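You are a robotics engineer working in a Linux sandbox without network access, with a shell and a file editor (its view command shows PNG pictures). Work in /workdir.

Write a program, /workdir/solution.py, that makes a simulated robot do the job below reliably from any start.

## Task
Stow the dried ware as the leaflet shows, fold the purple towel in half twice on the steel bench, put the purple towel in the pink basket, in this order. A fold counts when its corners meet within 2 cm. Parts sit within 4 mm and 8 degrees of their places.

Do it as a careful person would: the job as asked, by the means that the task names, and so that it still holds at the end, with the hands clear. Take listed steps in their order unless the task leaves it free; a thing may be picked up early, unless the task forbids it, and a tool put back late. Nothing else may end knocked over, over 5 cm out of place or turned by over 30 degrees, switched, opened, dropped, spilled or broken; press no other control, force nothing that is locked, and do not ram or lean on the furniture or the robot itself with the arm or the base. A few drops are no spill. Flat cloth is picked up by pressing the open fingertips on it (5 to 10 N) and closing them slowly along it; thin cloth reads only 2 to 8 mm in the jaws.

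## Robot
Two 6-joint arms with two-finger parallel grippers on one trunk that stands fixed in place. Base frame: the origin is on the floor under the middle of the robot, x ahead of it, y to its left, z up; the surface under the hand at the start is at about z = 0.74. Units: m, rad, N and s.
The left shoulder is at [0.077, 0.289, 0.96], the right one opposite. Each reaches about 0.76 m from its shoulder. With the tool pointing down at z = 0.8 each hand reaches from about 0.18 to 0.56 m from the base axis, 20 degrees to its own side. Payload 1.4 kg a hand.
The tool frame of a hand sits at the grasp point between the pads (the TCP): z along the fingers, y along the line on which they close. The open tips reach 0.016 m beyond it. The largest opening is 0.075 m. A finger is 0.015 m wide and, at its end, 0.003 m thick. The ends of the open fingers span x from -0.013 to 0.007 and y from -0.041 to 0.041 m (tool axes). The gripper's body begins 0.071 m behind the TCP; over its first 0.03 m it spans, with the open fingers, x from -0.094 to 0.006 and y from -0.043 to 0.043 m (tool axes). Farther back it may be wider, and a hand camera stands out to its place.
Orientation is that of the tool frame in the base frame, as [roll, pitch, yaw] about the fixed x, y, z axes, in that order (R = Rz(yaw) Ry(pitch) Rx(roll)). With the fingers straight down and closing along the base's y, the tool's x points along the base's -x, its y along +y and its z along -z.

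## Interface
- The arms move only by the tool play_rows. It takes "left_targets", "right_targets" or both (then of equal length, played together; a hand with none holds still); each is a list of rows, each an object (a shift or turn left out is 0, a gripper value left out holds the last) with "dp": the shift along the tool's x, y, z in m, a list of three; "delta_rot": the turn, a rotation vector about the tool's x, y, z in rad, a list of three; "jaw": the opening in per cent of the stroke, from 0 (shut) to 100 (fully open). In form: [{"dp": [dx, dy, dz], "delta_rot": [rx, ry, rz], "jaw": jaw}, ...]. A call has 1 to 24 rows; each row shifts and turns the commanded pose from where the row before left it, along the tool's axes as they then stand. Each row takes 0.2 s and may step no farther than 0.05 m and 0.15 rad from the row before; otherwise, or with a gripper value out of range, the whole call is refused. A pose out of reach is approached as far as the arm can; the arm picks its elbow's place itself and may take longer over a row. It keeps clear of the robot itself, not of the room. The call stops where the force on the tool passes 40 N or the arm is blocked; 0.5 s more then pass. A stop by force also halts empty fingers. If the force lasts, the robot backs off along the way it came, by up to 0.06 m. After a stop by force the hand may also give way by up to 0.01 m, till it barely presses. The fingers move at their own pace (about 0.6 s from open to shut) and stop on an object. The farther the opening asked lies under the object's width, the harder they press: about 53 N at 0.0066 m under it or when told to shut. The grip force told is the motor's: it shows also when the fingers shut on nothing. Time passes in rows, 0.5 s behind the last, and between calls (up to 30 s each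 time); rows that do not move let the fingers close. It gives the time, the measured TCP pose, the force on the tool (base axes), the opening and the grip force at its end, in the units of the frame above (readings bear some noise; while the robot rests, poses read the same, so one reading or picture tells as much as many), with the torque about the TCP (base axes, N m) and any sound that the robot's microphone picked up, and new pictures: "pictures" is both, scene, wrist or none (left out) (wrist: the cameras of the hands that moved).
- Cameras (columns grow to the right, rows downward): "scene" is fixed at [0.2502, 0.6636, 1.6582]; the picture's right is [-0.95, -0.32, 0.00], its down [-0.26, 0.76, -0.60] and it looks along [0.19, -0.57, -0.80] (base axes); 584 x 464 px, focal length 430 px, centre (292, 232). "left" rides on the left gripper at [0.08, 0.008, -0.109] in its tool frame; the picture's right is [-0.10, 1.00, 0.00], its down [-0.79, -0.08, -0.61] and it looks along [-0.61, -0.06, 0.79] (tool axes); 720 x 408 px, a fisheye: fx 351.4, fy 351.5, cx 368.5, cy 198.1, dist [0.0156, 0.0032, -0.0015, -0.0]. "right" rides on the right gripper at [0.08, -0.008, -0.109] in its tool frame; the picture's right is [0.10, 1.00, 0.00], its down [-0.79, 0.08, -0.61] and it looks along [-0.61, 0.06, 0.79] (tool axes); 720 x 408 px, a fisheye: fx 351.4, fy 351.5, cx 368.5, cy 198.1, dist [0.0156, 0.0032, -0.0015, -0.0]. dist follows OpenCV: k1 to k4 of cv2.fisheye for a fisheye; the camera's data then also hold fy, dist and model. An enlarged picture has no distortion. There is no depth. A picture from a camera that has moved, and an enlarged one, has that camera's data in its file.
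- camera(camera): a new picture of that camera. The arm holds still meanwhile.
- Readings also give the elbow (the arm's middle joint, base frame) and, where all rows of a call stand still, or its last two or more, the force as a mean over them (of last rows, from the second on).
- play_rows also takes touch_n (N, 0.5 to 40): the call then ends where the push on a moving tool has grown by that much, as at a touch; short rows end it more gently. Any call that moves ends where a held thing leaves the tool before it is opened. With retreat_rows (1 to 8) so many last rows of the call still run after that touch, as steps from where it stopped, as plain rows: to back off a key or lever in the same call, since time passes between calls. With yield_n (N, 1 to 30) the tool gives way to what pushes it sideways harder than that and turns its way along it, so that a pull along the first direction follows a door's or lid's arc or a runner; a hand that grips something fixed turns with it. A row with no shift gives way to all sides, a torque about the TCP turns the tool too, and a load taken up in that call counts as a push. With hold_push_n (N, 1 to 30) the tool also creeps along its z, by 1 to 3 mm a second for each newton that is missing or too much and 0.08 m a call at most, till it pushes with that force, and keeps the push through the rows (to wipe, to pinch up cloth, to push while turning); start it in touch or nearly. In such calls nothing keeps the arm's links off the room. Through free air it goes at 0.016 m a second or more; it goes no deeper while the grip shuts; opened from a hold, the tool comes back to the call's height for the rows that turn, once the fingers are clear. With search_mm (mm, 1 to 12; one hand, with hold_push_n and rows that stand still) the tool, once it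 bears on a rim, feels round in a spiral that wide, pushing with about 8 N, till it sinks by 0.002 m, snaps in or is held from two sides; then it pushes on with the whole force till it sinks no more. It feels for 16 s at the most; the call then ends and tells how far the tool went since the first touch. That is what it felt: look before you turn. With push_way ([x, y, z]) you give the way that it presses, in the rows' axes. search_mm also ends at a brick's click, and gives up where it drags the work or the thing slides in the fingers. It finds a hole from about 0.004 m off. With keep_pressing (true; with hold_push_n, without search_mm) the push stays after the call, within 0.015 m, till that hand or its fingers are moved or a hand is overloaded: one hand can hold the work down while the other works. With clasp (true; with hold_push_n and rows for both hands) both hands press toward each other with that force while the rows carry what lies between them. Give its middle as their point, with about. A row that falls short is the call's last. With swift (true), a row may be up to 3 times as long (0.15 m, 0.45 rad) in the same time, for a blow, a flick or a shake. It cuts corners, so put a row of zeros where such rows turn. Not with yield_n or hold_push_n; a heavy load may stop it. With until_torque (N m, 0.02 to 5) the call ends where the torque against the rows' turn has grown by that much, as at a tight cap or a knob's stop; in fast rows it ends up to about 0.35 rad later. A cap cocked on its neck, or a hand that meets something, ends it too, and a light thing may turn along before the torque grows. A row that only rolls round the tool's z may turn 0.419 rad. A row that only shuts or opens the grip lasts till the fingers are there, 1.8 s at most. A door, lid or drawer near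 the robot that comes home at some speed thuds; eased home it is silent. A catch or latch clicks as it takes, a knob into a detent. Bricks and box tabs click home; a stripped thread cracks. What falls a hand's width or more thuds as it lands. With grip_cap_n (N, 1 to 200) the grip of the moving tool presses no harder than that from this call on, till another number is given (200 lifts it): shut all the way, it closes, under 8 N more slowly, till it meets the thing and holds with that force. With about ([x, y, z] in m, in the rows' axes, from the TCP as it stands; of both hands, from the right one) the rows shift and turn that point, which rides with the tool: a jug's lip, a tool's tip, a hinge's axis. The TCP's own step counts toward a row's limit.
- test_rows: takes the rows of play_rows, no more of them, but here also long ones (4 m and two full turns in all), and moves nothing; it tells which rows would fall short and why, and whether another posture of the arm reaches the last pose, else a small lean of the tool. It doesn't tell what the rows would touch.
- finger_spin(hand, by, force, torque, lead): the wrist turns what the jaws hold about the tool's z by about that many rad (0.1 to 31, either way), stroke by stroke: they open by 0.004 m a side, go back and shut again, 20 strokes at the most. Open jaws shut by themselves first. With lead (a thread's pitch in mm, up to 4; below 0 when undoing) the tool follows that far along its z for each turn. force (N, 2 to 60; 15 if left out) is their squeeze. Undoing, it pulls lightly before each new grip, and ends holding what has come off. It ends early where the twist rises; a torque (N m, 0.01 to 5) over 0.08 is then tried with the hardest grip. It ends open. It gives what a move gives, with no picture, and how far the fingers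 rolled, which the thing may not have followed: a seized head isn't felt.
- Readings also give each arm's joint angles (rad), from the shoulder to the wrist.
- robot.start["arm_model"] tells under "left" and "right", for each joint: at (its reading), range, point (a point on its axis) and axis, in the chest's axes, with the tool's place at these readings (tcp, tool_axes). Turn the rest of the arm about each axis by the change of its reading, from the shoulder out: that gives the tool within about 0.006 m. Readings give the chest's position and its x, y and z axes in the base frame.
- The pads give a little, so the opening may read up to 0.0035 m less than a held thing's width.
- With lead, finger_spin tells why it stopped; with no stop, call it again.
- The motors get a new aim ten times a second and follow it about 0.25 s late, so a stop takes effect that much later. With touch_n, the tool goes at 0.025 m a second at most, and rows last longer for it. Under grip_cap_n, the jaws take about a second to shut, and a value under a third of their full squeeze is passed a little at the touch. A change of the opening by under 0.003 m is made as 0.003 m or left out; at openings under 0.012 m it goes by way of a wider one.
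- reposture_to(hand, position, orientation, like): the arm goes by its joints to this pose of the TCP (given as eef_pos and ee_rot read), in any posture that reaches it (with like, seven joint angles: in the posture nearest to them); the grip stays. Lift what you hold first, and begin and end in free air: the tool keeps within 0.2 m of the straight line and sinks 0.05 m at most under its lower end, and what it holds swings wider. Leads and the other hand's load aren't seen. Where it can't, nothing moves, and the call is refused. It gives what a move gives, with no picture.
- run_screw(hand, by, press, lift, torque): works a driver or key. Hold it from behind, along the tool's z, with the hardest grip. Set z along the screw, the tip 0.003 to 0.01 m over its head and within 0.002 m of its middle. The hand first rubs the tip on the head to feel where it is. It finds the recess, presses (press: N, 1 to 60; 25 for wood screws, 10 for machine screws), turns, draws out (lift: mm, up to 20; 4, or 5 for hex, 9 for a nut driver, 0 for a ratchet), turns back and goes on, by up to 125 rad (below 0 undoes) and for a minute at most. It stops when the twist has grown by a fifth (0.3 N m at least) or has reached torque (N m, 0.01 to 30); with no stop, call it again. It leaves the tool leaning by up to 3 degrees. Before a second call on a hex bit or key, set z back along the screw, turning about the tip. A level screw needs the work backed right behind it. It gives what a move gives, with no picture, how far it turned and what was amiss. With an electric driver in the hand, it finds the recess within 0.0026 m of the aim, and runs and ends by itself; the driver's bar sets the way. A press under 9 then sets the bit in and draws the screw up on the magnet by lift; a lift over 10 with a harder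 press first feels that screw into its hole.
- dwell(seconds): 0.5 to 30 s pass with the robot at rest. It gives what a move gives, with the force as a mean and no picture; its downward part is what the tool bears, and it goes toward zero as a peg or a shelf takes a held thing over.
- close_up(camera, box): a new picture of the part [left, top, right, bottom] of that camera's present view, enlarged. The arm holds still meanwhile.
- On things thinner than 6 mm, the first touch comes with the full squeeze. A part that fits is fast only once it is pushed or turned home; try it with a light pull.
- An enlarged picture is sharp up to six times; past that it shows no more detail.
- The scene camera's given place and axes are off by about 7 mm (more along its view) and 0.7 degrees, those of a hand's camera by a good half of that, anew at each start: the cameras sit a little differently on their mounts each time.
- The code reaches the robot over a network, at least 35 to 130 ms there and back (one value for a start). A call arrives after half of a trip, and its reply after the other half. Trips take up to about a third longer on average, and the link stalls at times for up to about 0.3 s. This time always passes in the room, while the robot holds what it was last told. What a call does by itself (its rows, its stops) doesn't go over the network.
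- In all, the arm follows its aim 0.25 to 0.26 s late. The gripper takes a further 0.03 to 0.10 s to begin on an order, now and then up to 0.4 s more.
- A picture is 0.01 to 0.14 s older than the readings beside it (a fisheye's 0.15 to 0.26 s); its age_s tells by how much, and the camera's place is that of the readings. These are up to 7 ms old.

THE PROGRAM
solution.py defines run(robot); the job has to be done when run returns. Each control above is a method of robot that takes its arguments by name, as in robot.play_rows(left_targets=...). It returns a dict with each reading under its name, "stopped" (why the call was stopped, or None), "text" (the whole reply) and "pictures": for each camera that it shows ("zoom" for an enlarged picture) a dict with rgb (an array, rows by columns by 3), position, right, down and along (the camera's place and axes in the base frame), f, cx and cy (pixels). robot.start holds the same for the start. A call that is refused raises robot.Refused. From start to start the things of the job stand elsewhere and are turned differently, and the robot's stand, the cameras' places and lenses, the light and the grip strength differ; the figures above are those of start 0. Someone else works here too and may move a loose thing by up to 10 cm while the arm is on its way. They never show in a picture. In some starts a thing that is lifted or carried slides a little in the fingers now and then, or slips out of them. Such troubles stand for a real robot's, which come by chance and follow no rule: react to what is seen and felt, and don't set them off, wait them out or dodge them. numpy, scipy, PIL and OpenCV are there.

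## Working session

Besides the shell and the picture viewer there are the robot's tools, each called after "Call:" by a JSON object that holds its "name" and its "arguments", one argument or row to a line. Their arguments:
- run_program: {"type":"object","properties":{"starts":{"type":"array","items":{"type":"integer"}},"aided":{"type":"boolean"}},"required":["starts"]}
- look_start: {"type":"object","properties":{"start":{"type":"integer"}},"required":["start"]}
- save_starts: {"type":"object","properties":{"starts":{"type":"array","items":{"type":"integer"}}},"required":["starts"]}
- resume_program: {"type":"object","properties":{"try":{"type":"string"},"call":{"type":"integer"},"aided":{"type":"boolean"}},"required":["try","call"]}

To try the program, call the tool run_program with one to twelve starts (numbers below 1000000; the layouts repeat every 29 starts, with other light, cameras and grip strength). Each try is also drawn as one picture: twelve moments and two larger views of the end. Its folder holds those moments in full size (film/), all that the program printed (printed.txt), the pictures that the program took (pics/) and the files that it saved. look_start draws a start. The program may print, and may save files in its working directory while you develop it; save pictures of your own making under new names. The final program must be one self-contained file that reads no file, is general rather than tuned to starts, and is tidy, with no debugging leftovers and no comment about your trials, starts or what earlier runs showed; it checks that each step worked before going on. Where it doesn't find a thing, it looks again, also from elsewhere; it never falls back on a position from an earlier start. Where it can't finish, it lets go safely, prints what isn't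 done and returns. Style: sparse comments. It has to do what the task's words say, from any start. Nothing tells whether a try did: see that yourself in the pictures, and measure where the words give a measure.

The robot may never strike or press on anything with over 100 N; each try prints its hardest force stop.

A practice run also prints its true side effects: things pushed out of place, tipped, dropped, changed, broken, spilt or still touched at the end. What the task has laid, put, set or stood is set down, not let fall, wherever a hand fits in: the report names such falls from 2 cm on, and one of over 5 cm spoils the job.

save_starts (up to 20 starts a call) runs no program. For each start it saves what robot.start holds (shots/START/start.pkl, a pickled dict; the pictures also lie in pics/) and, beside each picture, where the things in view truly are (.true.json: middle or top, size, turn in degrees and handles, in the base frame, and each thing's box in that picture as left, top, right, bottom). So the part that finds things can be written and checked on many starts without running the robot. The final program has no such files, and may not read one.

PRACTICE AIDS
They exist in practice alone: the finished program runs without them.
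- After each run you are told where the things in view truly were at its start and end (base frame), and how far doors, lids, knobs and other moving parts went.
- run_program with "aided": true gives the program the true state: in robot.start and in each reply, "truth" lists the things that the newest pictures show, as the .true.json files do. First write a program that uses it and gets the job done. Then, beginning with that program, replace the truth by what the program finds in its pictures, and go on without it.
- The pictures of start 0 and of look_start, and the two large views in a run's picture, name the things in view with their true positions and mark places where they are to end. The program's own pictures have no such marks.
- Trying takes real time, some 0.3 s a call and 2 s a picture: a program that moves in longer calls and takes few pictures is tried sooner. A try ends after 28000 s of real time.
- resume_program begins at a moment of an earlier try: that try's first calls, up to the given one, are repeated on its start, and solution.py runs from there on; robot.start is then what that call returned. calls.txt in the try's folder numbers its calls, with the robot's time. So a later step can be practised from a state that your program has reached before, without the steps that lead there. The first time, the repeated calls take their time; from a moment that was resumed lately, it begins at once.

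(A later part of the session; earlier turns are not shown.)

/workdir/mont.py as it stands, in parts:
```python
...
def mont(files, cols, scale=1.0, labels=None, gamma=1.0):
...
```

```bash
cd /workdir; cat src/g_shape.py src/dev.py; cat tl.sh last.sh mk.sh; sed -n 1,110p src/e_ware.py
```

```text
SIDE = 0.275
AHEAD, ASIDE = vec(1, 0, 0), vec(0, 1, 0)


def pink(rgb):
    r, g, b = np.moveaxis(cv2.GaussianBlur(rgb, (0, 0), 1).astype(np.float32) + 4, -1, 0)
    return cv2.morphologyEx(((r > 1.35 * g) & (r > 1.1 * b) & (b > 0.95 * g) & (r > 45)).astype(np.uint8), cv2.MORPH_OPEN, np.ones((3, 3))) > 0


def straight(points):
    """The middle of some points, the direction from the first to the last, and how far they stray from that line."""
    middle = points.mean(0)
    way = np.linalg.svd(points - middle, full_matrices=False)[2][0]
    return middle, way * np.sign(way @ (points[-1] - points[0])), np.abs(np.cross(points - middle, way)[:, 2]).max()


def crossing(a, way_a, b, way_b):
    return a + way_a * np.cross(b - a, way_b)[2] / (np.cross(way_a, way_b)[2] + 1e-12)


class Corner:
    """A corner of an outline, with the edges that leave it clockwise and anticlockwise."""

    def __init__(self, shape, index):
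        (a, self.back, stray_a), (b, self.forth, stray_b) = (
            straight(shape.outline.take(index + s * np.arange(5, 29), 0, mode="wrap")) for s in (-1, 1))
        self.index, self.p = index, crossing(a, self.back, b, self.forth)
        self.angle = np.degrees(np.arccos(np.clip(self.back @ self.forth, -1, 1)))
        self.blunt = np.linalg.norm(shape.outline - self.p, axis=1).min()
        self.stray = max(stray_a, stray_b)
        self.raised = (np.linalg.norm(shape.disputed - self.p, axis=1) < 0.025).sum() * Shape.CELL ** 2 / 0.05
        self.doubt = abs(self.angle - 90) / 40 + (self.blunt + self.stray + self.raised) / 0.012


class Shape:
    """The patch of a colour on a level: what some pictures show in that colour, and none in another."""

    CELL, HALF = 0.001, 300

    def __init__(self, views, around, colour=purple, z=BENCH + 0.003):
        self.origin = at(around, z) - self.HALF * self.CELL * vec(1, 1, 0)
        cells = self.places(np.dstack(np.indices((2 * self.HALF,) * 2)))
        yes, no = np.zeros((2, *cells.shape[:2]), bool)
        for view in views:
            u = view.project(cells)
            seen = view.sees(u) & (sample(view.room, u) > 0)
            coloured = sample(colour(view.rgb).astype(np.float32), u) > 0.5
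            yes, no = yes | (seen & coloured), no | (seen & ~coloured)
        patch = cv2.morphologyEx((yes & ~no).astype(np.uint8), cv2.MORPH_CLOSE, np.ones((3, 3)))
        outline = max(cv2.findContours(patch, cv2.RETR_EXTERNAL, cv2.CHAIN_APPROX_NONE)[0], key=cv2.contourArea, default=None)
        self.area = 0.0 if outline is None else cv2.contourArea(outline) * self.CELL ** 2
        if self.area < 0.001:
            raise Again("it is not in view")
        filled = cv2.drawContours(np.zeros_like(patch), [outline], 0, 1, -1)
        self.middle = self.places(np.argwhere(filled).mean(0))
        self.disputed = self.places(np.argwhere(yes & no & (filled == 0)))
        outline = ndimage.gaussian_filter1d(outline[:, 0, ::-1].astype(float), 1.5, axis=0, mode="wrap")
        length = np.r_[0, np.linalg.norm(np.diff(outline, axis=0), axis=1).cumsum()]
        outline = np.c_[[np.interp(np.arange(0, length[-1]), length, v) for v in outline.T]].T
        self.sure = ndimage.maximum_filter(no, 5)[tuple(outline.round().astype(int).T)]
        self.outline = self.places(outline)

    def places(self, cells):
        return self.origin + self.CELL * cells @ np.eye(3)[:2]

    def corners(self):
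        """The outline's outward corners, anticlockwise."""
        before, after = (unit(np.roll(self.outline, 22 * s, 0) - np.roll(self.outline, 3 * s, 0)) for s in (1, -1))
        bend = np.arctan2(np.cross(after, before)[:, 2], -(before * after).sum(1))
        peaks = (bend > 0.8) & (bend == ndimage.maximum_filter1d(bend, 31, mode="wrap"))
        peaks &= ndimage.minimum_filter1d(self.sure, 45, mode="wrap")
        return [Corner(self, i) for i in np.flatnonzero(peaks)]

    def box(self):
        """The middle, axes and sides (the longer first) of the least rectangle around it."""
        middle, sides, angle = cv2.minAreaRect(self.outline[:, :2].astype(np.float32))
        return at(middle, BENCH), about(UP, angle + 90 * (sides[0] < sides[1])), np.sort(sides)[::-1]

import pickle, os, time
np.set_printoptions(precision=4,suppress=True,linewidth=200)
LOGF=open('log.txt','w')
def log(*a):
    print(*a,file=LOGF,flush=True)
def state(b,tag='',arms=None):
    for a in arms or b.arms:
        p,R=a.pose; g=a.goal()
        log('%6.1f'%b.reply['time_s'],tag,a.side[0],p,'err',np.round((p-g[0])*1000,1),np.round(np.degrees(turn_of(R@g[1].T)),1),'F',a.force,'gap',a.gap,b.reply[a.side+'_grip_force'],b.reply['stopped'] or '')
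def things(rep,name): return [t for t in rep.get('truth',[]) if name in t['name']]
class Tape:
    "records every call, so that a run can be replayed offline"
    def __init__(s,robot): s.r=robot; s.start=robot.start; s.calls=[]; s.Refused=robot.Refused; s.truth={}
    def __getattr__(s,name):
        def f(**k):
            r=getattr(s.r,name)(**k); s.calls.append((name,k,dict(r,pictures={c:dict(p,rgb=None) for c,p in r.get('pictures',{}).items()}))); s.last=r
            if r.get('stopped'): log('   STOP',name,r['stopped'])
            return r
        return f
    def save(s): pickle.dump((s.start,s.calls),open('tape.pkl','wb'))
def szoom(robot,P,w):
    c=Camera(robot.start['pictures']['scene'])
    u,v=c.project(P); w=w*c.f[0]/np.linalg.norm(P-c.p); h=w*464/584
    u=np.clip(u,w/2,584-w/2); v=np.clip(v,h/2,464-h/2)
    return robot.close_up(camera='scene',box=[int(u-w/2),int(v-h/2),int(u+w/2),int(v+h/2)])
def wzoom(room,view,P,w):
    u,v=view.project(P); h=min(w,400); u=np.clip(u,w/2,720-w/2); v=np.clip(v,h/2,408-h/2)
    return View(room.robot.close_up(camera=view.arm.side,box=[int(u-w/2),int(v-h/2),int(u+w/2),int(v+h/2)])['pictures']['zoom'],view.arm)
def report(room):
    for a in room.body.arms:
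        log(a.side,'off',np.degrees(a.x[:6]).round(2),'foot',(a.x[6:9]*1e3).round(1),np.degrees(a.x[9:11]).round(2),'mount',(a.x[11:14]*1e3).round(1),np.degrees(a.x[14:17]).round(2),'sag',np.degrees(a.x[17:]).round(2))
    log(' '.join(v.arm.side[0]+':'+''.join(t.kind.name[0] for t in v.marks) for v in room.views))
    log([(t.kind.name,*np.round(t.p[:2]*1e3).astype(int).tolist()) for t in room.things])
STANDXY=[]
def tr(rep,kind,near):
    for t in things(rep,'stand'): STANDXY[:]=[vec(*t['centre'][:2],.74)+(0,.1247,0)]
    T=things(rep,{'bowl':'bowl','small basin':'small nest','large basin':'large nest'}[kind.name])
    if T and STANDXY:
        T=sorted(T,key=lambda t:np.linalg.norm(vec(*t['centre'])-near-(0,0,.2)) if dist(t['centre'],near)<.12 else 9)[:1]
        log('   TRUE',[(np.round((vec(*t['centre'])-STANDXY[0])*1e3,1).tolist(),t['tilt']) for t in T])

def tru(rep,last=2):
    for t in things(rep,'stand'): STANDXY[:]=[vec(*t['centre'][:2],.74)+(0,.1247,0)]
    T=[t for t in rep.get('truth',[]) if ('bowl' in t['name'] or 'basin' in t['name']) and STANDXY and dist(t['centre'],STANDXY[0])<.03]
    T.sort(key=lambda t:t['centre'][2]+(-.02 if 'large' in t['name'] else -.01 if 'small' in t['name'] else 0))
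    return ' '.join('%s(%.0f %.0f %.0f|%d)'%(t['name'][0].upper(),*((vec(*t['centre'])-STANDXY[0])*1e3-(0,0,t['size'][2]*500)),t['tilt']) for t in T[-last:])
def checkpoint(name,robot,obj):
    room=obj if isinstance(obj,Room) else obj.room; r=room.robot
    room.robot=room.body.robot=room.body.left.robot=room.body.right.robot=None
    for v in room.views: v.shed()
    import types,sys
    class P(pickle.Pickler):
        def persistent_id(s,o):
            if isinstance(o,(type,Kind)):
                for k,v in G.items():
                    if v is o: return k
    P(open(name+'.ck','wb')).dump(obj); log('checkpoint',name,len(robot.calls))
    room.robot=room.body.robot=room.body.left.robot=room.body.right.robot=r
def restore(path,robot):
    class U(pickle.Unpickler):
        def persistent_load(s,k): return G[k]
    obj=U(open(path,'rb')).load(); room=obj if isinstance(obj,Room) else obj.room
    room.robot=room.body.robot=room.body.left.robot=room.body.right.robot=robot
    return obj
G=globals()
def lnear(rep,p):
    T=things(rep,'ladle'); return min(T,key=lambda t:np.linalg.norm(vec(*t['centre'])-p)) if T else None
def ltru(rep,p):
    t=lnear(rep,p); return t and '(%.0f %.0f %.0f) yaw %d tilt %d'%(*(vec(*t['centre'])*1e3),t['yaw'],t['tilt'])
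LCENTRE=vec(.09,0,.009)
def lerr(rep,l):
    t=lnear(rep,l.point(*LCENTRE))
    return t and 'err%s yaw %d/%d tilt %d/%.0f'%(((l.point(*LCENTRE)-t['centre'])*1e3).round(0),t['yaw'],bearing(l.R[:,0]),t['tilt'],np.degrees(np.arccos((l.R@CUP_AXES)[2,2])))
def htru(rep):
    for t in things(rep,'stand'): STANDXY[:]=[vec(*t['centre'][:2],.74)+(0,.1247,0)]
    return ' '.join('(%.0f %.0f %.0f|%d,%d)'%(*((vec(*t['centre'])-STANDXY[0])*1e3),t['yaw'],t['tilt']) for t in things(rep,'ladle') if t['centre'][2]>.82)
def variant(tag):
    i=0
    while True:
        try: os.mkdir('/workdir/var/%s_%d'%(tag,i)); return i
        except FileExistsError: i+=1
def towel(rep,room):
    for t in things(rep,'stand'): STANDXY[:]=[vec(*t['centre'][:2],.74)+(0,.1242,0)]
    T=things(rep,'towel')
    if T: return np.array(T[0]['own_corners'])+at(room.stand.p-STANDXY[0],0),T[0]
    return None,None
def tlog(tag,rep,room):
    c,t=towel(rep,room)
    log('%6.1f'%room.body.reply['time_s'],tag,t and ' | '.join('%.0f %.0f %.0f'%tuple((p-(0,0,.74))*1e3) for p in c)+' open %.2f top %.0f'%(t['lies_open'],(t['top_z']-.74)*1e3),'gap',*['%.1f'%(a.gap*1e3) for a in room.body.arms]); return c
def resumed(robot,path):
    room=restore(path,robot); b=room.body; b.take(robot.start)
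    for a in b.arms: a.aim=a.read_pose()
    STANDXY[:]=[room.sxy]; return room
def tipzoom(room,arm,w=260,name=None):
    cam=Camera(dict(rgb=np.zeros((408,720,3)),f=351.4,cx=360,cy=204,dist=[.0156,.0032,-.0015,0]),*arm.camera_in_hand()); u,v=cam.project(vec(0,0,.012))
    return room.robot.close_up(camera=arm.side,box=[int(u-w/2),int(max(0,v-w/2)),int(u+w/2),int(max(0,v-w/2)+w)])
TUNE={}; SHOTS=[]
def keep(tag,job,views,shape):
    c=tlog(tag,job.room.robot.last,job.room) if tag=='see' else towel(job.room.robot.last,job.room)[0]
    if tag=='see' and c is not None: log('   GAPS',gaps(c))
    SHOTS.append([dict(tag=tag,data=dict(v.data,rgb=cv2.imencode('.png',v.rgb)[1]),p=v.p,R=v.R,hand=v.hand,gap=v.gap,truth=c,around=shape.middle) for v in views])
def gaps(c):
    d=np.linalg.norm((c[:,None]-c)[...,:2],axis=2)
    return ' '.join('%s%s(%.0f %.0f %.0f)'%('ABCD'[i],'ABCD'[j],*((c[j]-c[i])*1e3)) for i in range(4) for j in range(i+1,4) if d[i,j]<.07)
#!/bin/bash
# towel logs of the last batch, from the far-corner line on
n=${1:-$(ls runs | tail -1 | cut -c1-3)}
for d in $(for x in runs/${n}_*; do echo "$(head -1 $x/log.txt | cut -d' ' -f1) $x"; done | sort -n | cut -d' ' -f2); do echo "== $d $(head -1 $d/log.txt | cut -c1-3)"; sed -n '/ far /,$p' $d/log.txt | grep -v -E "^   (box|far|fold2|hover|hems|pinches)|^wall" | sed -e 's/ open 0\.[0-9]*//' | cut -c8-130; done; date
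#!/bin/bash
d=$(ls -d runs/* | tail -1); echo $d; cat $d/log.txt | cut -c1-200; python3 mont.py v/a.png ${1:-4} ${2:-.42} $d/pics/*zoom.png $(ls $d/pics/*right.png $d/pics/*left.png | sort | tail -${3:-2}); date
#!/bin/bash
# dev build: core + dev helpers + e.py
cat src/[a-h]_*.py src/dev.py ${1:-e.py} > solution.py; python3 -m py_compile solution.py


# For a pinch on the rim: its radius and height, the slope of the wall, how deep the tips go, and the mass.
PINCH = {BOWL: (0.0595, 0.053, 22, 0.009, 0.2),
         SMALL_BASIN: (0.0745, 0.05, 42, 0.02, 0.1),
         LARGE_BASIN: (0.0885, 0.056, 42, 0.024, 0.15)}
ORDER = [LARGE_BASIN, SMALL_BASIN] + [BOWL] * BOWLS
SEATS = 0.008, 0.012, 0.016
BOWL_STEP = 0.0105
# Radius and height of the rim's inner edge, and of its outer one.
RIMS = {BOWL: ((0.0575, 0.052), (0.061, 0.052)),
        SMALL_BASIN: ((0.0675, 0.0475), (0.079, 0.049)),
        LARGE_BASIN: ((0.0815, 0.053), (0.093, 0.0546))}
# How far a vessel, and a ladle, may have moved in the fingers: from the usual to a bad slide.
SLIPS = (((0.0015, 0.0012, 0.0015, 0.04, 0.04, 0.02), (0.003, 0.0015, 0.004, 0.12, 0.15, 0.03), (0.005, 0.002, 0.006, 0.12, 0.4, 0.05)),
         ((0.002, 0.0006, 0.0007, 0.03, 0.04, 0.01), (0.006, 0.001, 0.002, 0.08, 0.15, 0.03), (0.012, 0.001, 0.003, 0.15, 0.4, 0.05)))
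AJAR, FORK = 0.032, 0.056
TRIES = 5


def upright(axis):
    """The least turn that makes an axis vertical."""
    return turn(unit(np.cross(axis, UP)) * np.arccos(np.clip(axis[2], -1, 1)))


def limited(v, most):
    return v * min(1, most / (np.linalg.norm(v) + 1e-12))


def pinch_pose(thing, azimuth, side, lean):
    """The hand's pose for a pinch on the rim of a vessel."""
    radius, height, slope, depth, _ = PINCH[thing.kind]
    square = tool(azimuth + 180, slope, 90 * side)
    R = square @ about((0, 1, 0), lean)
    p = radius * heading(azimuth) + height * UP + depth * square[:, 2] - TIP * R[:, 2] + 0.003 * R[:, 0]
    tipped = upright(thing.R[:, 2]).T if thing.tilt > 2 else np.eye(3)
    return thing.p + tipped @ p, tipped @ R


class Job:
    """What the steps share: the robot, the room and ways through it."""

    def __init__(self, room):
        self.room, self.body = room, room.body

    def other(self, arm):
        return self.body.left if arm is self.body.right else self.body.right

    def nearest_arm(self, p):
        return min(self.body.arms, key=lambda arm: dist(arm.foot, p))

    def travel(self, arm, p, R, over=0.9, **options):
        """Goes up, across and down to a pose."""
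        start, R0 = arm.goal()
        path = [(at(start, over), R0)] if start[2] < over - 0.01 and dist(start, p) > 0.03 else []
        if p[2] < over - 0.01 and dist(start, p) > 0.03:
            path.append((at(p, over), R))
        self.body.move({arm: [*path, (p, R)]}, **options)

    def park(self, arm, **options):
        if dist(arm.p, (0.26, 0.33 * arm.sign)) > 0.02:
            self.travel(arm, vec(0.26, 0.33 * arm.sign, 0.97), tool(), 0.95, **options)

    def withdraw(self, arm):
        """Lets go where the hand is, and backs out along the fingers."""
        arm.burden, arm.aim = 0, arm.read_pose()
        with suppress(Again):
            self.body.grip([arm], min(arm.gap + 0.012, OPEN))
        for way in (-0.04 * arm.R[:, 2], 0.04 * UP):
            with suppress(Again):
                self.body.shift(arm, way, step=0.012)

    def in_hand(self, arm, view, held):
        """The held thing (kind, place and axes in the hand), measured anew."""
        (p, R), (kind, offset, axes) = view.hand, held
        fits = []
        for spread, first in zip(SLIPS[kind is LADLE], (2500, 12000, 30000)):
            thing = Thing(kind, p + R @ offset, R @ axes, vec(*spread), (p + 0.01 * R[:, 2], R))
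            fits.append((view.polish(thing, first=first) - 0.01 * len(fits), thing))
            if fits[-1][0] > CLEAR[kind] + 0.1 * (kind is LADLE):
                break
        clear, thing = max(fits, key=lambda f: f[0])
        log('   in hand', np.round([f[0] for f in fits], 2), (thing.x[:3] * 1e3).round(1), np.degrees(thing.x[3:]).round(1), 'tilt %.1f' % thing.tilt, arm.gap)
        if arm.gap < 0.0012 or clear < 0.6 * CLEAR[kind]:
            raise Again("it is not in the hand")
        return kind, R.T @ (thing.p - p), R.T @ thing.R

    def carried(self, arm, held):
        p, R = arm.pose
        return Thing(held[0], p + R @ held[1], R @ held[2])

    def view_of(self, arm, target, aside=0, distance=0.27):
        """Takes the hand's camera to a place from which it sees a target."""
        self.park(self.other(arm))
        for tilt in range(10, 71, 10):
            p, R = self.room.vantage(arm, target, tool(arm.azimuth(target) + aside, tilt), distance)
            if self.ease(arm, p, R, OPEN) < 1:
                self.travel(arm, p, R, 0.93, jaw=OPEN, rest=3)
                return self.room.look(arm)
        return None

    def ease(self, arm, p, R, gap, skip=(), back=0.0, spare=0.06):
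        """How well a pose suits: 0 is best, above 1 it cannot be taken."""
        reach = min(arm.spare(p, R), arm.spare(p + back * UP, R))
        if reach < spare:
            return 9.0
        fingers, body = hand_points(p, R, gap)
        room = min(self.room.clearance(fingers, skip), self.room.clearance(body) - 0.004)
        inner = dist(p - 0.2 * R[:, 2], arm.foot)
        if room < 0.002 or inner < 0.13:
```

```bash
cd /workdir; ./tl.sh | cut -c1-200 | head -120; ls runs | tail -20
```

```text
== runs/034_start12 0 {
  carried 450 -232 3 | 467 38 1 | 427 41 7 | 418 -234 8 top 22 gap 2.5 2.5
  opened 452 -233 2 | 472 37 1 | 475 33 22 | 456 -238 11 top 22 gap 45.1 45.1
see 452 -233 2 | 472 37 1 | 482 33 12 | 456 -238 11 top 17 gap 0.0 0.0
 AD(4 -5 9) BC(10 -4 11)
pinched 462 -213 2 | 485 32 1 | 494 24 13 | 468 -216 11 top 25 gap 0.0 4.6
et [20.7  8.8  0. ]
  carried 464 -215 2 | 441 -195 13 | 452 -204 23 | 470 -218 10 top 38 gap 0.0 4.4
  opened 469 -210 2 | 449 -193 13 | 463 -199 30 | 476 -213 9 top 42 gap 0.0 54.8
see 469 -210 2 | 460 -202 16 | 468 -217 36 | 476 -213 10 top 38 gap 0.0 0.0
 AB(-9 8 14) AC(-1 -7 34) AD(7 -3 8) BC(8 -15 20) BD(16 -11 -6) CD(8 4 -26)
== runs/034_start1 1 {
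  carried 450 -231 2 | 448 47 1 | 426 43 12 | 417 -230 10 top 25 gap 2.6 2.6
  opened 453 -230 2 | 451 46 1 | 461 43 12 | 458 -234 12 top 15 gap 45.2 44.6
see 453 -230 2 | 451 46 1 | 461 43 12 | 458 -234 12 top 15 gap 0.0 0.0
 AD(5 -4 10) BC(10 -3 11)
pinched 461 -213 2 | 465 38 1 | 471 39 1 | 466 -216 11 top 21 gap 0.0 3.3
et [18.4  2.6  0. ]
  carried 460 -209 1 | 442 -181 14 | 448 -182 13 | 465 -213 8 top 41 gap 0.0 3.3
  opened 464 -203 1 | 444 -174 15 | 455 -177 21 | 470 -206 10 top 40 gap 0.0 54.5
see 465 -204 1 | 459 -184 22 | 466 -196 34 | 471 -206 9 top 39 gap 0.0 0.0
 AB(-6 20 21) AC(1 8 33) AD(6 -2 8) BC(7 -12 12) BD(12 -22 -13) CD(5 -10 -25)
== runs/034_start8 2 {
  carried 419 -239 3 | 416 31 1 | 384 27 5 | 375 -239 15 top 27 gap 2.6 2.7
  opened 429 -238 3 | 421 33 1 | 388 28 9 | 381 -245 12 top 23 gap 35.2 35.0
see 428 -238 2 | 421 33 1 | 440 26 10 | 436 -244 8 top 16 gap 0.0 0.0
 AD(8 -6 6) BC(19 -7 9)
pinched 436 -220 2 | 438 15 1 | 440 30 1 | 444 -222 9 top 17 gap 0.0 2.9
et [14.9 15.7  0. ]
  carried 431 -223 1 | 477 -30 4 | 414 -203 10 | 439 -224 8 top 33 gap 0.0 2.9
  opened 434 -222 2 | 477 -29 4 | 433 -226 26 | 442 -223 8 top 36 gap 0.0 54.7
see 434 -223 2 | 477 -30 4 | 409 -273 9 | 442 -224 9 top 31 gap 0.0 0.0
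 AC(-25 -50 7) AD(8 -1 7) CD(33 49 0)
== runs/034_start5 3 {
  carried 401 -252 2 | 408 25 1 | 387 26 8 | 373 -249 11 top 25 gap 2.7 2.7
  opened 402 -252 2 | 414 23 1 | 410 22 26 | 400 -250 31 top 31 gap 35.1 35.1
see 402 -252 2 | 414 23 1 | 424 23 11 | 412 -254 11 top 15 gap 0.0 0.0
 AD(10 -2 9) BC(10 0 10)
pinched 417 -228 1 | 424 15 1 | 432 15 3 | 430 -223 11 top 29 gap 0.0 5.4
et [27.7 22.7  0. ]
  carried 413 -233 1 | 396 -194 12 | 407 -193 14 | 427 -227 10 top 50 gap 0.0 5.2
  opened 415 -237 1 | 399 -194 12 | 410 -189 15 | 428 -231 10 top 44 gap 0.0 55.3
see 415 -237 1 | 404 -200 13 | 419 -204 14 | 428 -231 10 top 45 gap 0.0 0.0
 AB(-11 37 12) AC(4 33 13) AD(13 6 9) BC(15 -4 1) BD(24 -31 -3) CD(9 -27 -4)
== runs/034_start23 4 {
  carried 407 -239 2 | 401 36 1 | 380 34 5 | 369 -242 7 top 19 gap 2.7 2.7
  opened 411 -238 2 | 404 38 1 | 412 33 13 | 408 -245 11 top 15 gap 45.4 45.4
see 411 -238 2 | 404 38 1 | 412 33 13 | 408 -245 11 top 15 gap 0.0 0.0
 AD(-3 -7 9) BC(8 -5 12)
pinched 420 -218 2 | 415 29 1 | 421 27 2 | 418 -224 11 top 23 gap 0.0 4.9
et [18.4 14.2  0. ]
  carried 420 -222 2 | 395 -195 13 | 400 -200 17 | 420 -227 7 top 44 gap 0.0 4.6
  opened 420 -221 2 | 409 -227 23 | 418 -243 28 | 419 -226 8 top 36 gap 0.0 49.7
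see 420 -220 2 | 409 -225 23 | 418 -242 28 | 419 -225 8 top 36 gap 0.0 0.0
 AB(-11 -5 21) AC(-2 -22 26) AD(-1 -5 6) BC(9 -17 5) BD(10 0 -15) CD(1 17 -20)
== runs/034_start3 5 {
  carried 469 -233 3 | 476 37 1 | 440 38 9 | 431 -237 15 top 27 gap 2.9 2.6
  opened 468 -234 2 | 477 38 1 | 485 32 18 | 472 -242 10 top 18 gap 45.1 45.4
see 468 -234 2 | 477 38 1 | 490 32 12 | 472 -242 10 top 17 gap 0.0 0.0
 AD(4 -8 8) BC(13 -6 11)
pinched 479 -214 2 | 491 28 1 | 503 19 6 | 484 -214 10 top 24 gap 0.0 3.2
et [21.  18.2  0. ]
  carried 481 -210 2 | 459 -186 13 | 469 -199 18 | 486 -210 10 top 41 gap 0.0 2.9
  opened 484 -206 2 | 477 -193 23 | 488 -213 23 | 489 -205 10 top 54 gap 0.0 49.9
see 484 -206 2 | 475 -206 26 | 484 -240 24 | 489 -205 10 top 40 gap 0.0 0.0
 AB(-9 0 24) AC(0 -34 22) AD(5 1 8) BC(9 -34 -2) BD(14 1 -16) CD(5 35 -14)
== runs/034_start6 6 {
  carried 448 -232 2 | 461 40 1 | 427 38 5 | 418 -233 7 top 22 gap 2.6 2.6
  opened 454 -232 2 | 462 40 1 | 458 28 38 | 451 -240 12 top 38 gap 35.4 35.1
see 454 -233 2 | 462 40 1 | 479 30 12 | 451 -241 12 top 16 gap 0.0 0.0
 AD(-3 -8 10) BC(17 -10 11)
pinched 464 -213 2 | 475 32 1 | 488 29 15 | 463 -214 12 top 25 gap 0.0 3.9
et [18.6 17.5  0. ]
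  carried 465 -213 2 | 444 -203 10 | 447 -211 25 | 464 -214 12 top 40 gap 0.0 3.9
  opened 471 -209 1 | 455 -212 26 | 463 -216 33 | 471 -210 11 top 60 gap 0.0 50.4
see 471 -209 2 | 453 -217 29 | 444 -261 16 | 471 -210 11 top 40 gap 0.0 0.0
 AB(-18 -8 27) AC(-27 -52 14) AD(0 -1 9) BC(-9 -44 -13) BD(18 7 -18) CD(27 51 -5)
== runs/034_start11 7 {
  carried 462 -235 3 | 461 41 1 | 441 39 8 | 426 -236 11 top 25 gap 2.6 2.6
  opened 464 -233 2 | 462 43 1 | 458 35 29 | 452 -234 34 top 34 gap 35.2 34.8
see 464 -233 2 | 462 43 1 | 473 38 13 | 467 -240 10 top 16 gap 0.0 0.0
 AD(3 -7 8) BC(11 -5 12)
pinched 477 -209 2 | 477 34 1 | 489 25 7 | 481 -215 10 top 24 gap 0.0 4.8
et [21.2 16.   0. ]
  carried 480 -213 1 | 449 -173 15 | 461 -184 17 | 484 -218 9 top 41 gap 0.0 4.4
  opened 487 -208 1 | 457 -166 17 | 470 -177 20 | 491 -213 10 top 38 gap 0.0 50.0
see 487 -208 1 | 457 -166 17 | 470 -177 20 | 491 -213 10 top 38 gap 0.0 0.0
 AB(-30 42 16) AC(-17 31 19) AD(4 -5 9) BC(13 -11 3) BD(34 -47 -7) CD(21 -36 -10)
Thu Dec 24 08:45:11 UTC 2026
026_start6
027_start6
028_start6
029_start6
030_start6
031_start6
032_start6
033_start0
033_start2
033_start4
033_start6
033_start9
034_start1
034_start11
034_start12
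034_start23
034_start3
034_start5
034_start6
034_start8
```

```bash
cd /workdir; ls runs/034_start3 runs/034_start3/pics runs/034_start3/film | head -70; cat runs/032_start6/log.txt | cut -c1-160; cat e5.py e5lib.py; cat mont.py
```

```text
runs/034_start3:
calls.txt
film
film.png
log.txt
pics
printed.txt
room.ck
shots.pkl
solution.py
tape.pkl

runs/034_start3/film:
00_0s.png
01_8s.png
02_25s.png
03_30s.png
04_41s.png
05_53s.png
06_70s.png
07_76s.png
08_89s.png
09_95s.png
10_109s.png
11_114s.png

runs/034_start3/pics:
000_left.json
000_left.png
000_right.json
000_right.png
000_scene.json
000_scene.png
002_left.json
002_left.png
003_right.json
003_right.png
006_left.json
006_left.png
007_right.json
007_right.png
010_left.json
010_left.png
011_right.json
011_right.png
013_left.json
013_left.png
014_right.json
014_right.png
017_left.json
017_left.png
018_right.json
018_right.png
022_left.json
022_left.png
023_right.json
023_right.png
026_left.json
026_left.png
027_right.json
027_right.png
040_left.json
040_left.png
041_right.json
041_right.png
051_left.json
051_left.png
052_right.json
052_right.png
056_right.json
  69.9 start 455 -187 2 | 438 87 3 | 435 78 15 | 448 -188 10 open 0.51 top 20 gap 74.9 74.6
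   down [-0.7 -1.2  2. ]
  83.8 shut 457 -178 2 | 442 85 7 | 452 64 19 | 450 -180 10 open 0.50 top 25 gap 74.9 3.6
[0.4308 0.0649 0.74  ] [0.4165 0.086  0.743 ] [ 0.43   -0.1441  0.74  ]
  87.3 up 457 -178 2 | 443 -28 97 | 453 -53 103 | 450 -180 10 open 0.35 top 115 gap 74.9 3.4
  89.8 3/4 457 -178 2 | 441 -116 71 | 451 -141 69 | 450 -180 10 open 0.27 top 86 gap 74.9 3.4
  92.8 laid 460 -175 2 | 442 -132 30 | 453 -157 25 | 454 -177 6 open 0.26 top 51 gap 74.9 3.4
[[18, -43, -28], [11, -25, -5], [12, -45, -24]]
  94.4 open 459 -178 2 | 449 -161 42 | 445 -170 35 | 454 -180 7 open 0.27 top 42 gap 74.9 40.6
  97.9 free 459 -178 2 | 454 -175 19 | 448 -181 9 | 454 -180 6 open 0.27 top 29 gap 74.9 40.6
[[5, -3, -17], [-6, -6, -10], [0, -5, -13]]
def lower_tip(p,n,theta,gap,side):
    R=tool(bearing(n),theta,90*side); down=R[:,1]*-np.sign(R[:,1]@n)
    return p-TIP*R[:,2]-(gap/2+.003)*down,R
def scoop(b,a,e,n,theta,gap,depth,drag,press=.001,side=-1):
    P=lambda s,z,g=gap: lower_tip(at(e,BENCH+z)+s*n,n,theta,g,side)
    b.move({a:[P(-.009,.05),P(-.009,.008)]},jaw=gap,rest=1); b.trim(a,*P(-.009,.008),.001,2)
    off=a.goal()[0]-a.p; G=lambda s,z,g=gap:(P(s,z,g)[0]+off,None); f0=a.force
    b.move({a:[G(-.009,-.005)]},step=.004,rest=2); z0=a.p[2]-P(0,0)[0][2]; log('   touch %.1f'%(z0*1e3),a.force-f0)
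    b.move({a:[G(-.009,z0-press),G(depth,z0-press)]},step=.004,rest=1); log('   in',((a.p-P(depth,z0)[0])*1e3).round(1),a.force-f0)
    yield 'in'
    rows=[]; n_=int(gap/.004); R=a.goal()[1]
    for i in range(1,n_+1):
        g=gap*(1-i/n_); gg=max(g,.006); rows.append(a.row_to(a.chain.pose(a.solve(G(depth+drag*(gap-gg)/gap,z0-press,gg)[0],R)[0]),g))
    with suppress(Again): b.play({a:rows+[{}]*2})
    b.grip([a],0); log('   shut',a.force-f0)
    yield 'shut'
def rel(c): return ((c-c[1])*1e3).round().astype(int)[[0,2,3]].tolist()
def taco(b,a,m,Rt,gap=OPEN,push=8,z=.02):
    b.move({a:[tips(m+.08*UP,Rt),tips(m+(z+.01)*UP,Rt)]},jaw=gap,rest=1); b.trim(a,*tips(m+(z+.01)*UP,Rt),.0015,1)
    b.shift(a,-z*UP,step=.006); way=(Rt.T@-UP).tolist()
    b.play({a:[{}]*6},hold_push_n=push,push_way=way)
    for _ in range(4):
        with suppress(Again): b.grip([a],0,int(a.gap/.004)+1,hold_push_n=push,push_way=way); break
def edge(b,a,e,n,way,al,th=10,gap=.04,slide=1.0,push=6):
    "e: point on the edge, n inward; gives tips' middle at the end"
    axis=np.cross(n,UP); R0=tool(bearing(way),al); Rt=about(axis,th)@R0; m=at(e,BENCH+.003)+(gap/2-.005)*n
    b.move({a:[tips(m+.07*UP,Rt),tips(m+.018*UP,Rt)]},jaw=gap,rest=1); b.trim(a,*tips(m+.018*UP,Rt),.0015,1)
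    b.shift(a,-.017*UP,step=.006); k=dict(hold_push_n=push,push_way=(Rt.T@-UP).tolist())
    b.play({a:[{}]*3},**k); log('   down',((a.p-tips(m,Rt)[0])*1e3).round(1))
    for _ in range(4):
        with suppress(Again):
            N=int(a.gap/.004)+1; b.play({a:[dict(jaw=g/.075*100,dp=(Rt.T@n*slide*max(a.gap-.005,0)/2/N).tolist()) for g in np.linspace(a.gap,0,N+1)[1:]]},**k); break
    return at(a.p+a.R@vec(0,0,TIP),BENCH),axis,R0
def flip(b,a,m,t,axis,R0,th0,th1,z1,h):
    return [tips(m+(t-m)*(1-np.cos(u))/2+(h*np.sin(u)+z1*u/np.pi)*UP,about(axis,th0+(th1-th0)*u/np.pi)@R0) for u in np.radians([15,35,60,90,120,145,165,180])]
def run(robot):
  robot=Tape(robot)
  try:
    room=resumed(robot,'/workdir/runs/022_start6/room.ck'); b=room.body; L,R=b.arms; job=Cloth(room)
    c=tlog('start',b.dwell(),room); n=-unit(at(c[1]+c[2]-c[0]-c[3],0)); way=-np.cross(n,UP); job.park(L); AL=.022
    e=min(c[1:3],key=lambda p:p@n)-AL*way
    m,axis,R0=edge(b,R,e,n,way,34,th=7,gap=.05,slide=.3,push=8); c=tlog('shut',tipzoom(room,R,380),room)
    t=at((c[0]+c[3])/2-AL*way-.036*n,BENCH); log(m,e,t)
    W=flip(b,R,m,t,axis,R0,7,-40,.024,.095)
    b.move({R:W[:4]},step=.015,jaw=0,rest=1); tlog('up',tipzoom(room,R,400),room)
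    b.move({R:W[4:6]},step=.015,rest=2); tlog('3/4',tipzoom(room,R,400),room)
    b.move({R:W[6:]},step=.012,rest=1); b.trim(R,*W[-1],.002,1); log(rel(tlog('laid',tipzoom(room,R,400),room))); robot.camera(camera='right')
    b.shift(R,.012*UP,jaw=.04,step=.003); tlog('open',tipzoom(room,R,400),room); p=R.p; b.move({R:[(p+.005*UP+.035*n,None),(p+.09*UP+.04*n,None)]},step=.012,rest=2); log(rel(tlog('free',tipzoom(room,R,400),room)))
    b.go(R,*room.vantage(R,t-.04*way-.03*n,tool(20,5),.25),jaw=OPEN,rest=2); robot.camera(camera='right')
  except (Again,GiveUp) as e: log('END',e,b.reply['text'][b.reply['text'].find('hand out')-6:][:200])
def lower_tip(p,n,theta,gap,side):
    R=tool(bearing(n),theta,90*side); down=R[:,1]*-np.sign(R[:,1]@n)
    return p-TIP*R[:,2]-(gap/2+.003)*down,R
def scoop(b,a,e,n,theta,gap,depth,drag,press=.001,side=-1):
    P=lambda s,z,g=gap: lower_tip(at(e,BENCH+z)+s*n,n,theta,g,side)
    b.move({a:[P(-.009,.05),P(-.009,.008)]},jaw=gap,rest=1); b.trim(a,*P(-.009,.008),.001,2)
    off=a.goal()[0]-a.p; G=lambda s,z,g=gap:(P(s,z,g)[0]+off,None); f0=a.force
    b.move({a:[G(-.009,-.005)]},step=.004,rest=2); z0=a.p[2]-P(0,0)[0][2]; log('   touch %.1f'%(z0*1e3),a.force-f0)
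    b.move({a:[G(-.009,z0-press),G(depth,z0-press)]},step=.004,rest=1); log('   in',((a.p-P(depth,z0)[0])*1e3).round(1),a.force-f0)
    yield 'in'
    rows=[]; n_=int(gap/.004); R=a.goal()[1]
    for i in range(1,n_+1):
        g=gap*(1-i/n_); gg=max(g,.006); rows.append(a.row_to(a.chain.pose(a.solve(G(depth+drag*(gap-gg)/gap,z0-press,gg)[0],R)[0]),g))
    with suppress(Again): b.play({a:rows+[{}]*2})
    b.grip([a],0); log('   shut',a.force-f0)
    yield 'shut'
def rel(c): return ((c-c[1])*1e3).round().astype(int)[[0,2,3]].tolist()
def taco(b,a,m,Rt,gap=OPEN,push=8,z=.02):
    b.move({a:[tips(m+.08*UP,Rt),tips(m+(z+.01)*UP,Rt)]},jaw=gap,rest=1); b.trim(a,*tips(m+(z+.01)*UP,Rt),.0015,1)
    b.shift(a,-z*UP,step=.006); way=(Rt.T@-UP).tolist()
    b.play({a:[{}]*6},hold_push_n=push,push_way=way)
    for _ in range(4):
        with suppress(Again): b.grip([a],0,int(a.gap/.004)+1,hold_push_n=push,push_way=way); break
def edge(b,a,e,n,way,al,th=10,gap=.04,slide=1.0,push=6):
    "e: point on the edge, n inward; gives tips' middle at the end"
    axis=np.cross(n,UP); R0=tool(bearing(way),al); Rt=about(axis,th)@R0; m=at(e,BENCH+.003)+(gap/2-.005)*n
    b.move({a:[tips(m+.07*UP,Rt),tips(m+.018*UP,Rt)]},jaw=gap,rest=1); b.trim(a,*tips(m+.018*UP,Rt),.0015,1)
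    b.shift(a,-.017*UP,step=.006); k=dict(hold_push_n=push,push_way=(Rt.T@-UP).tolist())
    b.play({a:[{}]*3},**k); log('   down',((a.p-tips(m,Rt)[0])*1e3).round(1))
    for _ in range(4):
        with suppress(Again):
            N=int(a.gap/.004)+1; b.play({a:[dict(jaw=g/.075*100,dp=(Rt.T@n*slide*max(a.gap-.005,0)/2/N).tolist()) for g in np.linspace(a.gap,0,N+1)[1:]]},**k); break
    return at(a.p+a.R@vec(0,0,TIP),BENCH),axis,R0
def flip(b,a,m,t,axis,R0,th0,th1,z1,h):
    return [tips(m+(t-m)*(1-np.cos(u))/2+(h*np.sin(u)+z1*u/np.pi)*UP,about(axis,th0+(th1-th0)*u/np.pi)@R0) for u in np.radians([15,35,60,90,120,145,165,180])]
import sys, cv2, numpy as np
def mont(files, cols, scale=1.0, labels=None, gamma=1.0):
    ims=[]
    for i,f in enumerate(files):
        im=cv2.imread(f) if isinstance(f,str) else f.copy()
        if gamma!=1: im=(255*(im/255.)**gamma).astype(np.uint8)
        if scale!=1: im=cv2.resize(im,None,fx=scale,fy=scale,interpolation=cv2.INTER_AREA if scale<1 else cv2.INTER_CUBIC)
        lab=labels[i] if labels else (f[-30:] if isinstance(f,str) else str(i))
        cv2.putText(im,lab,(3,14),0,0.45,(0,255,255),1)
        ims.append(im)
    h=max(i.shape[0] for i in ims); w=max(i.shape[1] for i in ims)
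    rows=(len(ims)+cols-1)//cols
    out=np.zeros((rows*h,cols*w,3),np.uint8)
    for k,i in enumerate(ims): out[k//cols*h:k//cols*h+i.shape[0],k%cols*w:k%cols*w+i.shape[1]]=i
    return out
if __name__=='__main__':
    cv2.imwrite(sys.argv[1],mont(sys.argv[4:],int(sys.argv[2]),float(sys.argv[3])))
```

```bash
cd /workdir; f=""; for s in 3 6 23 1; do f="$f $(ls runs/034_start$s/pics/*_left.png | tail -1) $(ls runs/034_start$s/pics/*_right.png | tail -1)"; done; python3 - $f <<'E'
import sys,cv2,numpy as np
sys.path.insert(0,'.')
from mont import mont
ims=[]
for f in sys.argv[1:]:
    im=cv2.imread(f); b,g,r=im.astype(int).transpose(2,0,1); m=(b>1.25*g)&(r>1.05*g)&(b>r)&(b>50)
    ys,xs=np.nonzero(m); cx,cy=int(np.median(xs)),int(np.median(ys))
    c=cv2.getRectSubPix(im,(200,200),(cx,cy)); c=(255*(c/255.)**.7).astype(np.uint8); ims.append(c[::-1,::-1])
cv2.imwrite('v/a.png',mont(ims,4,2.0,labels=[f[9:] for f in sys.argv[1:]]))
E
```

```text
(no output)
```

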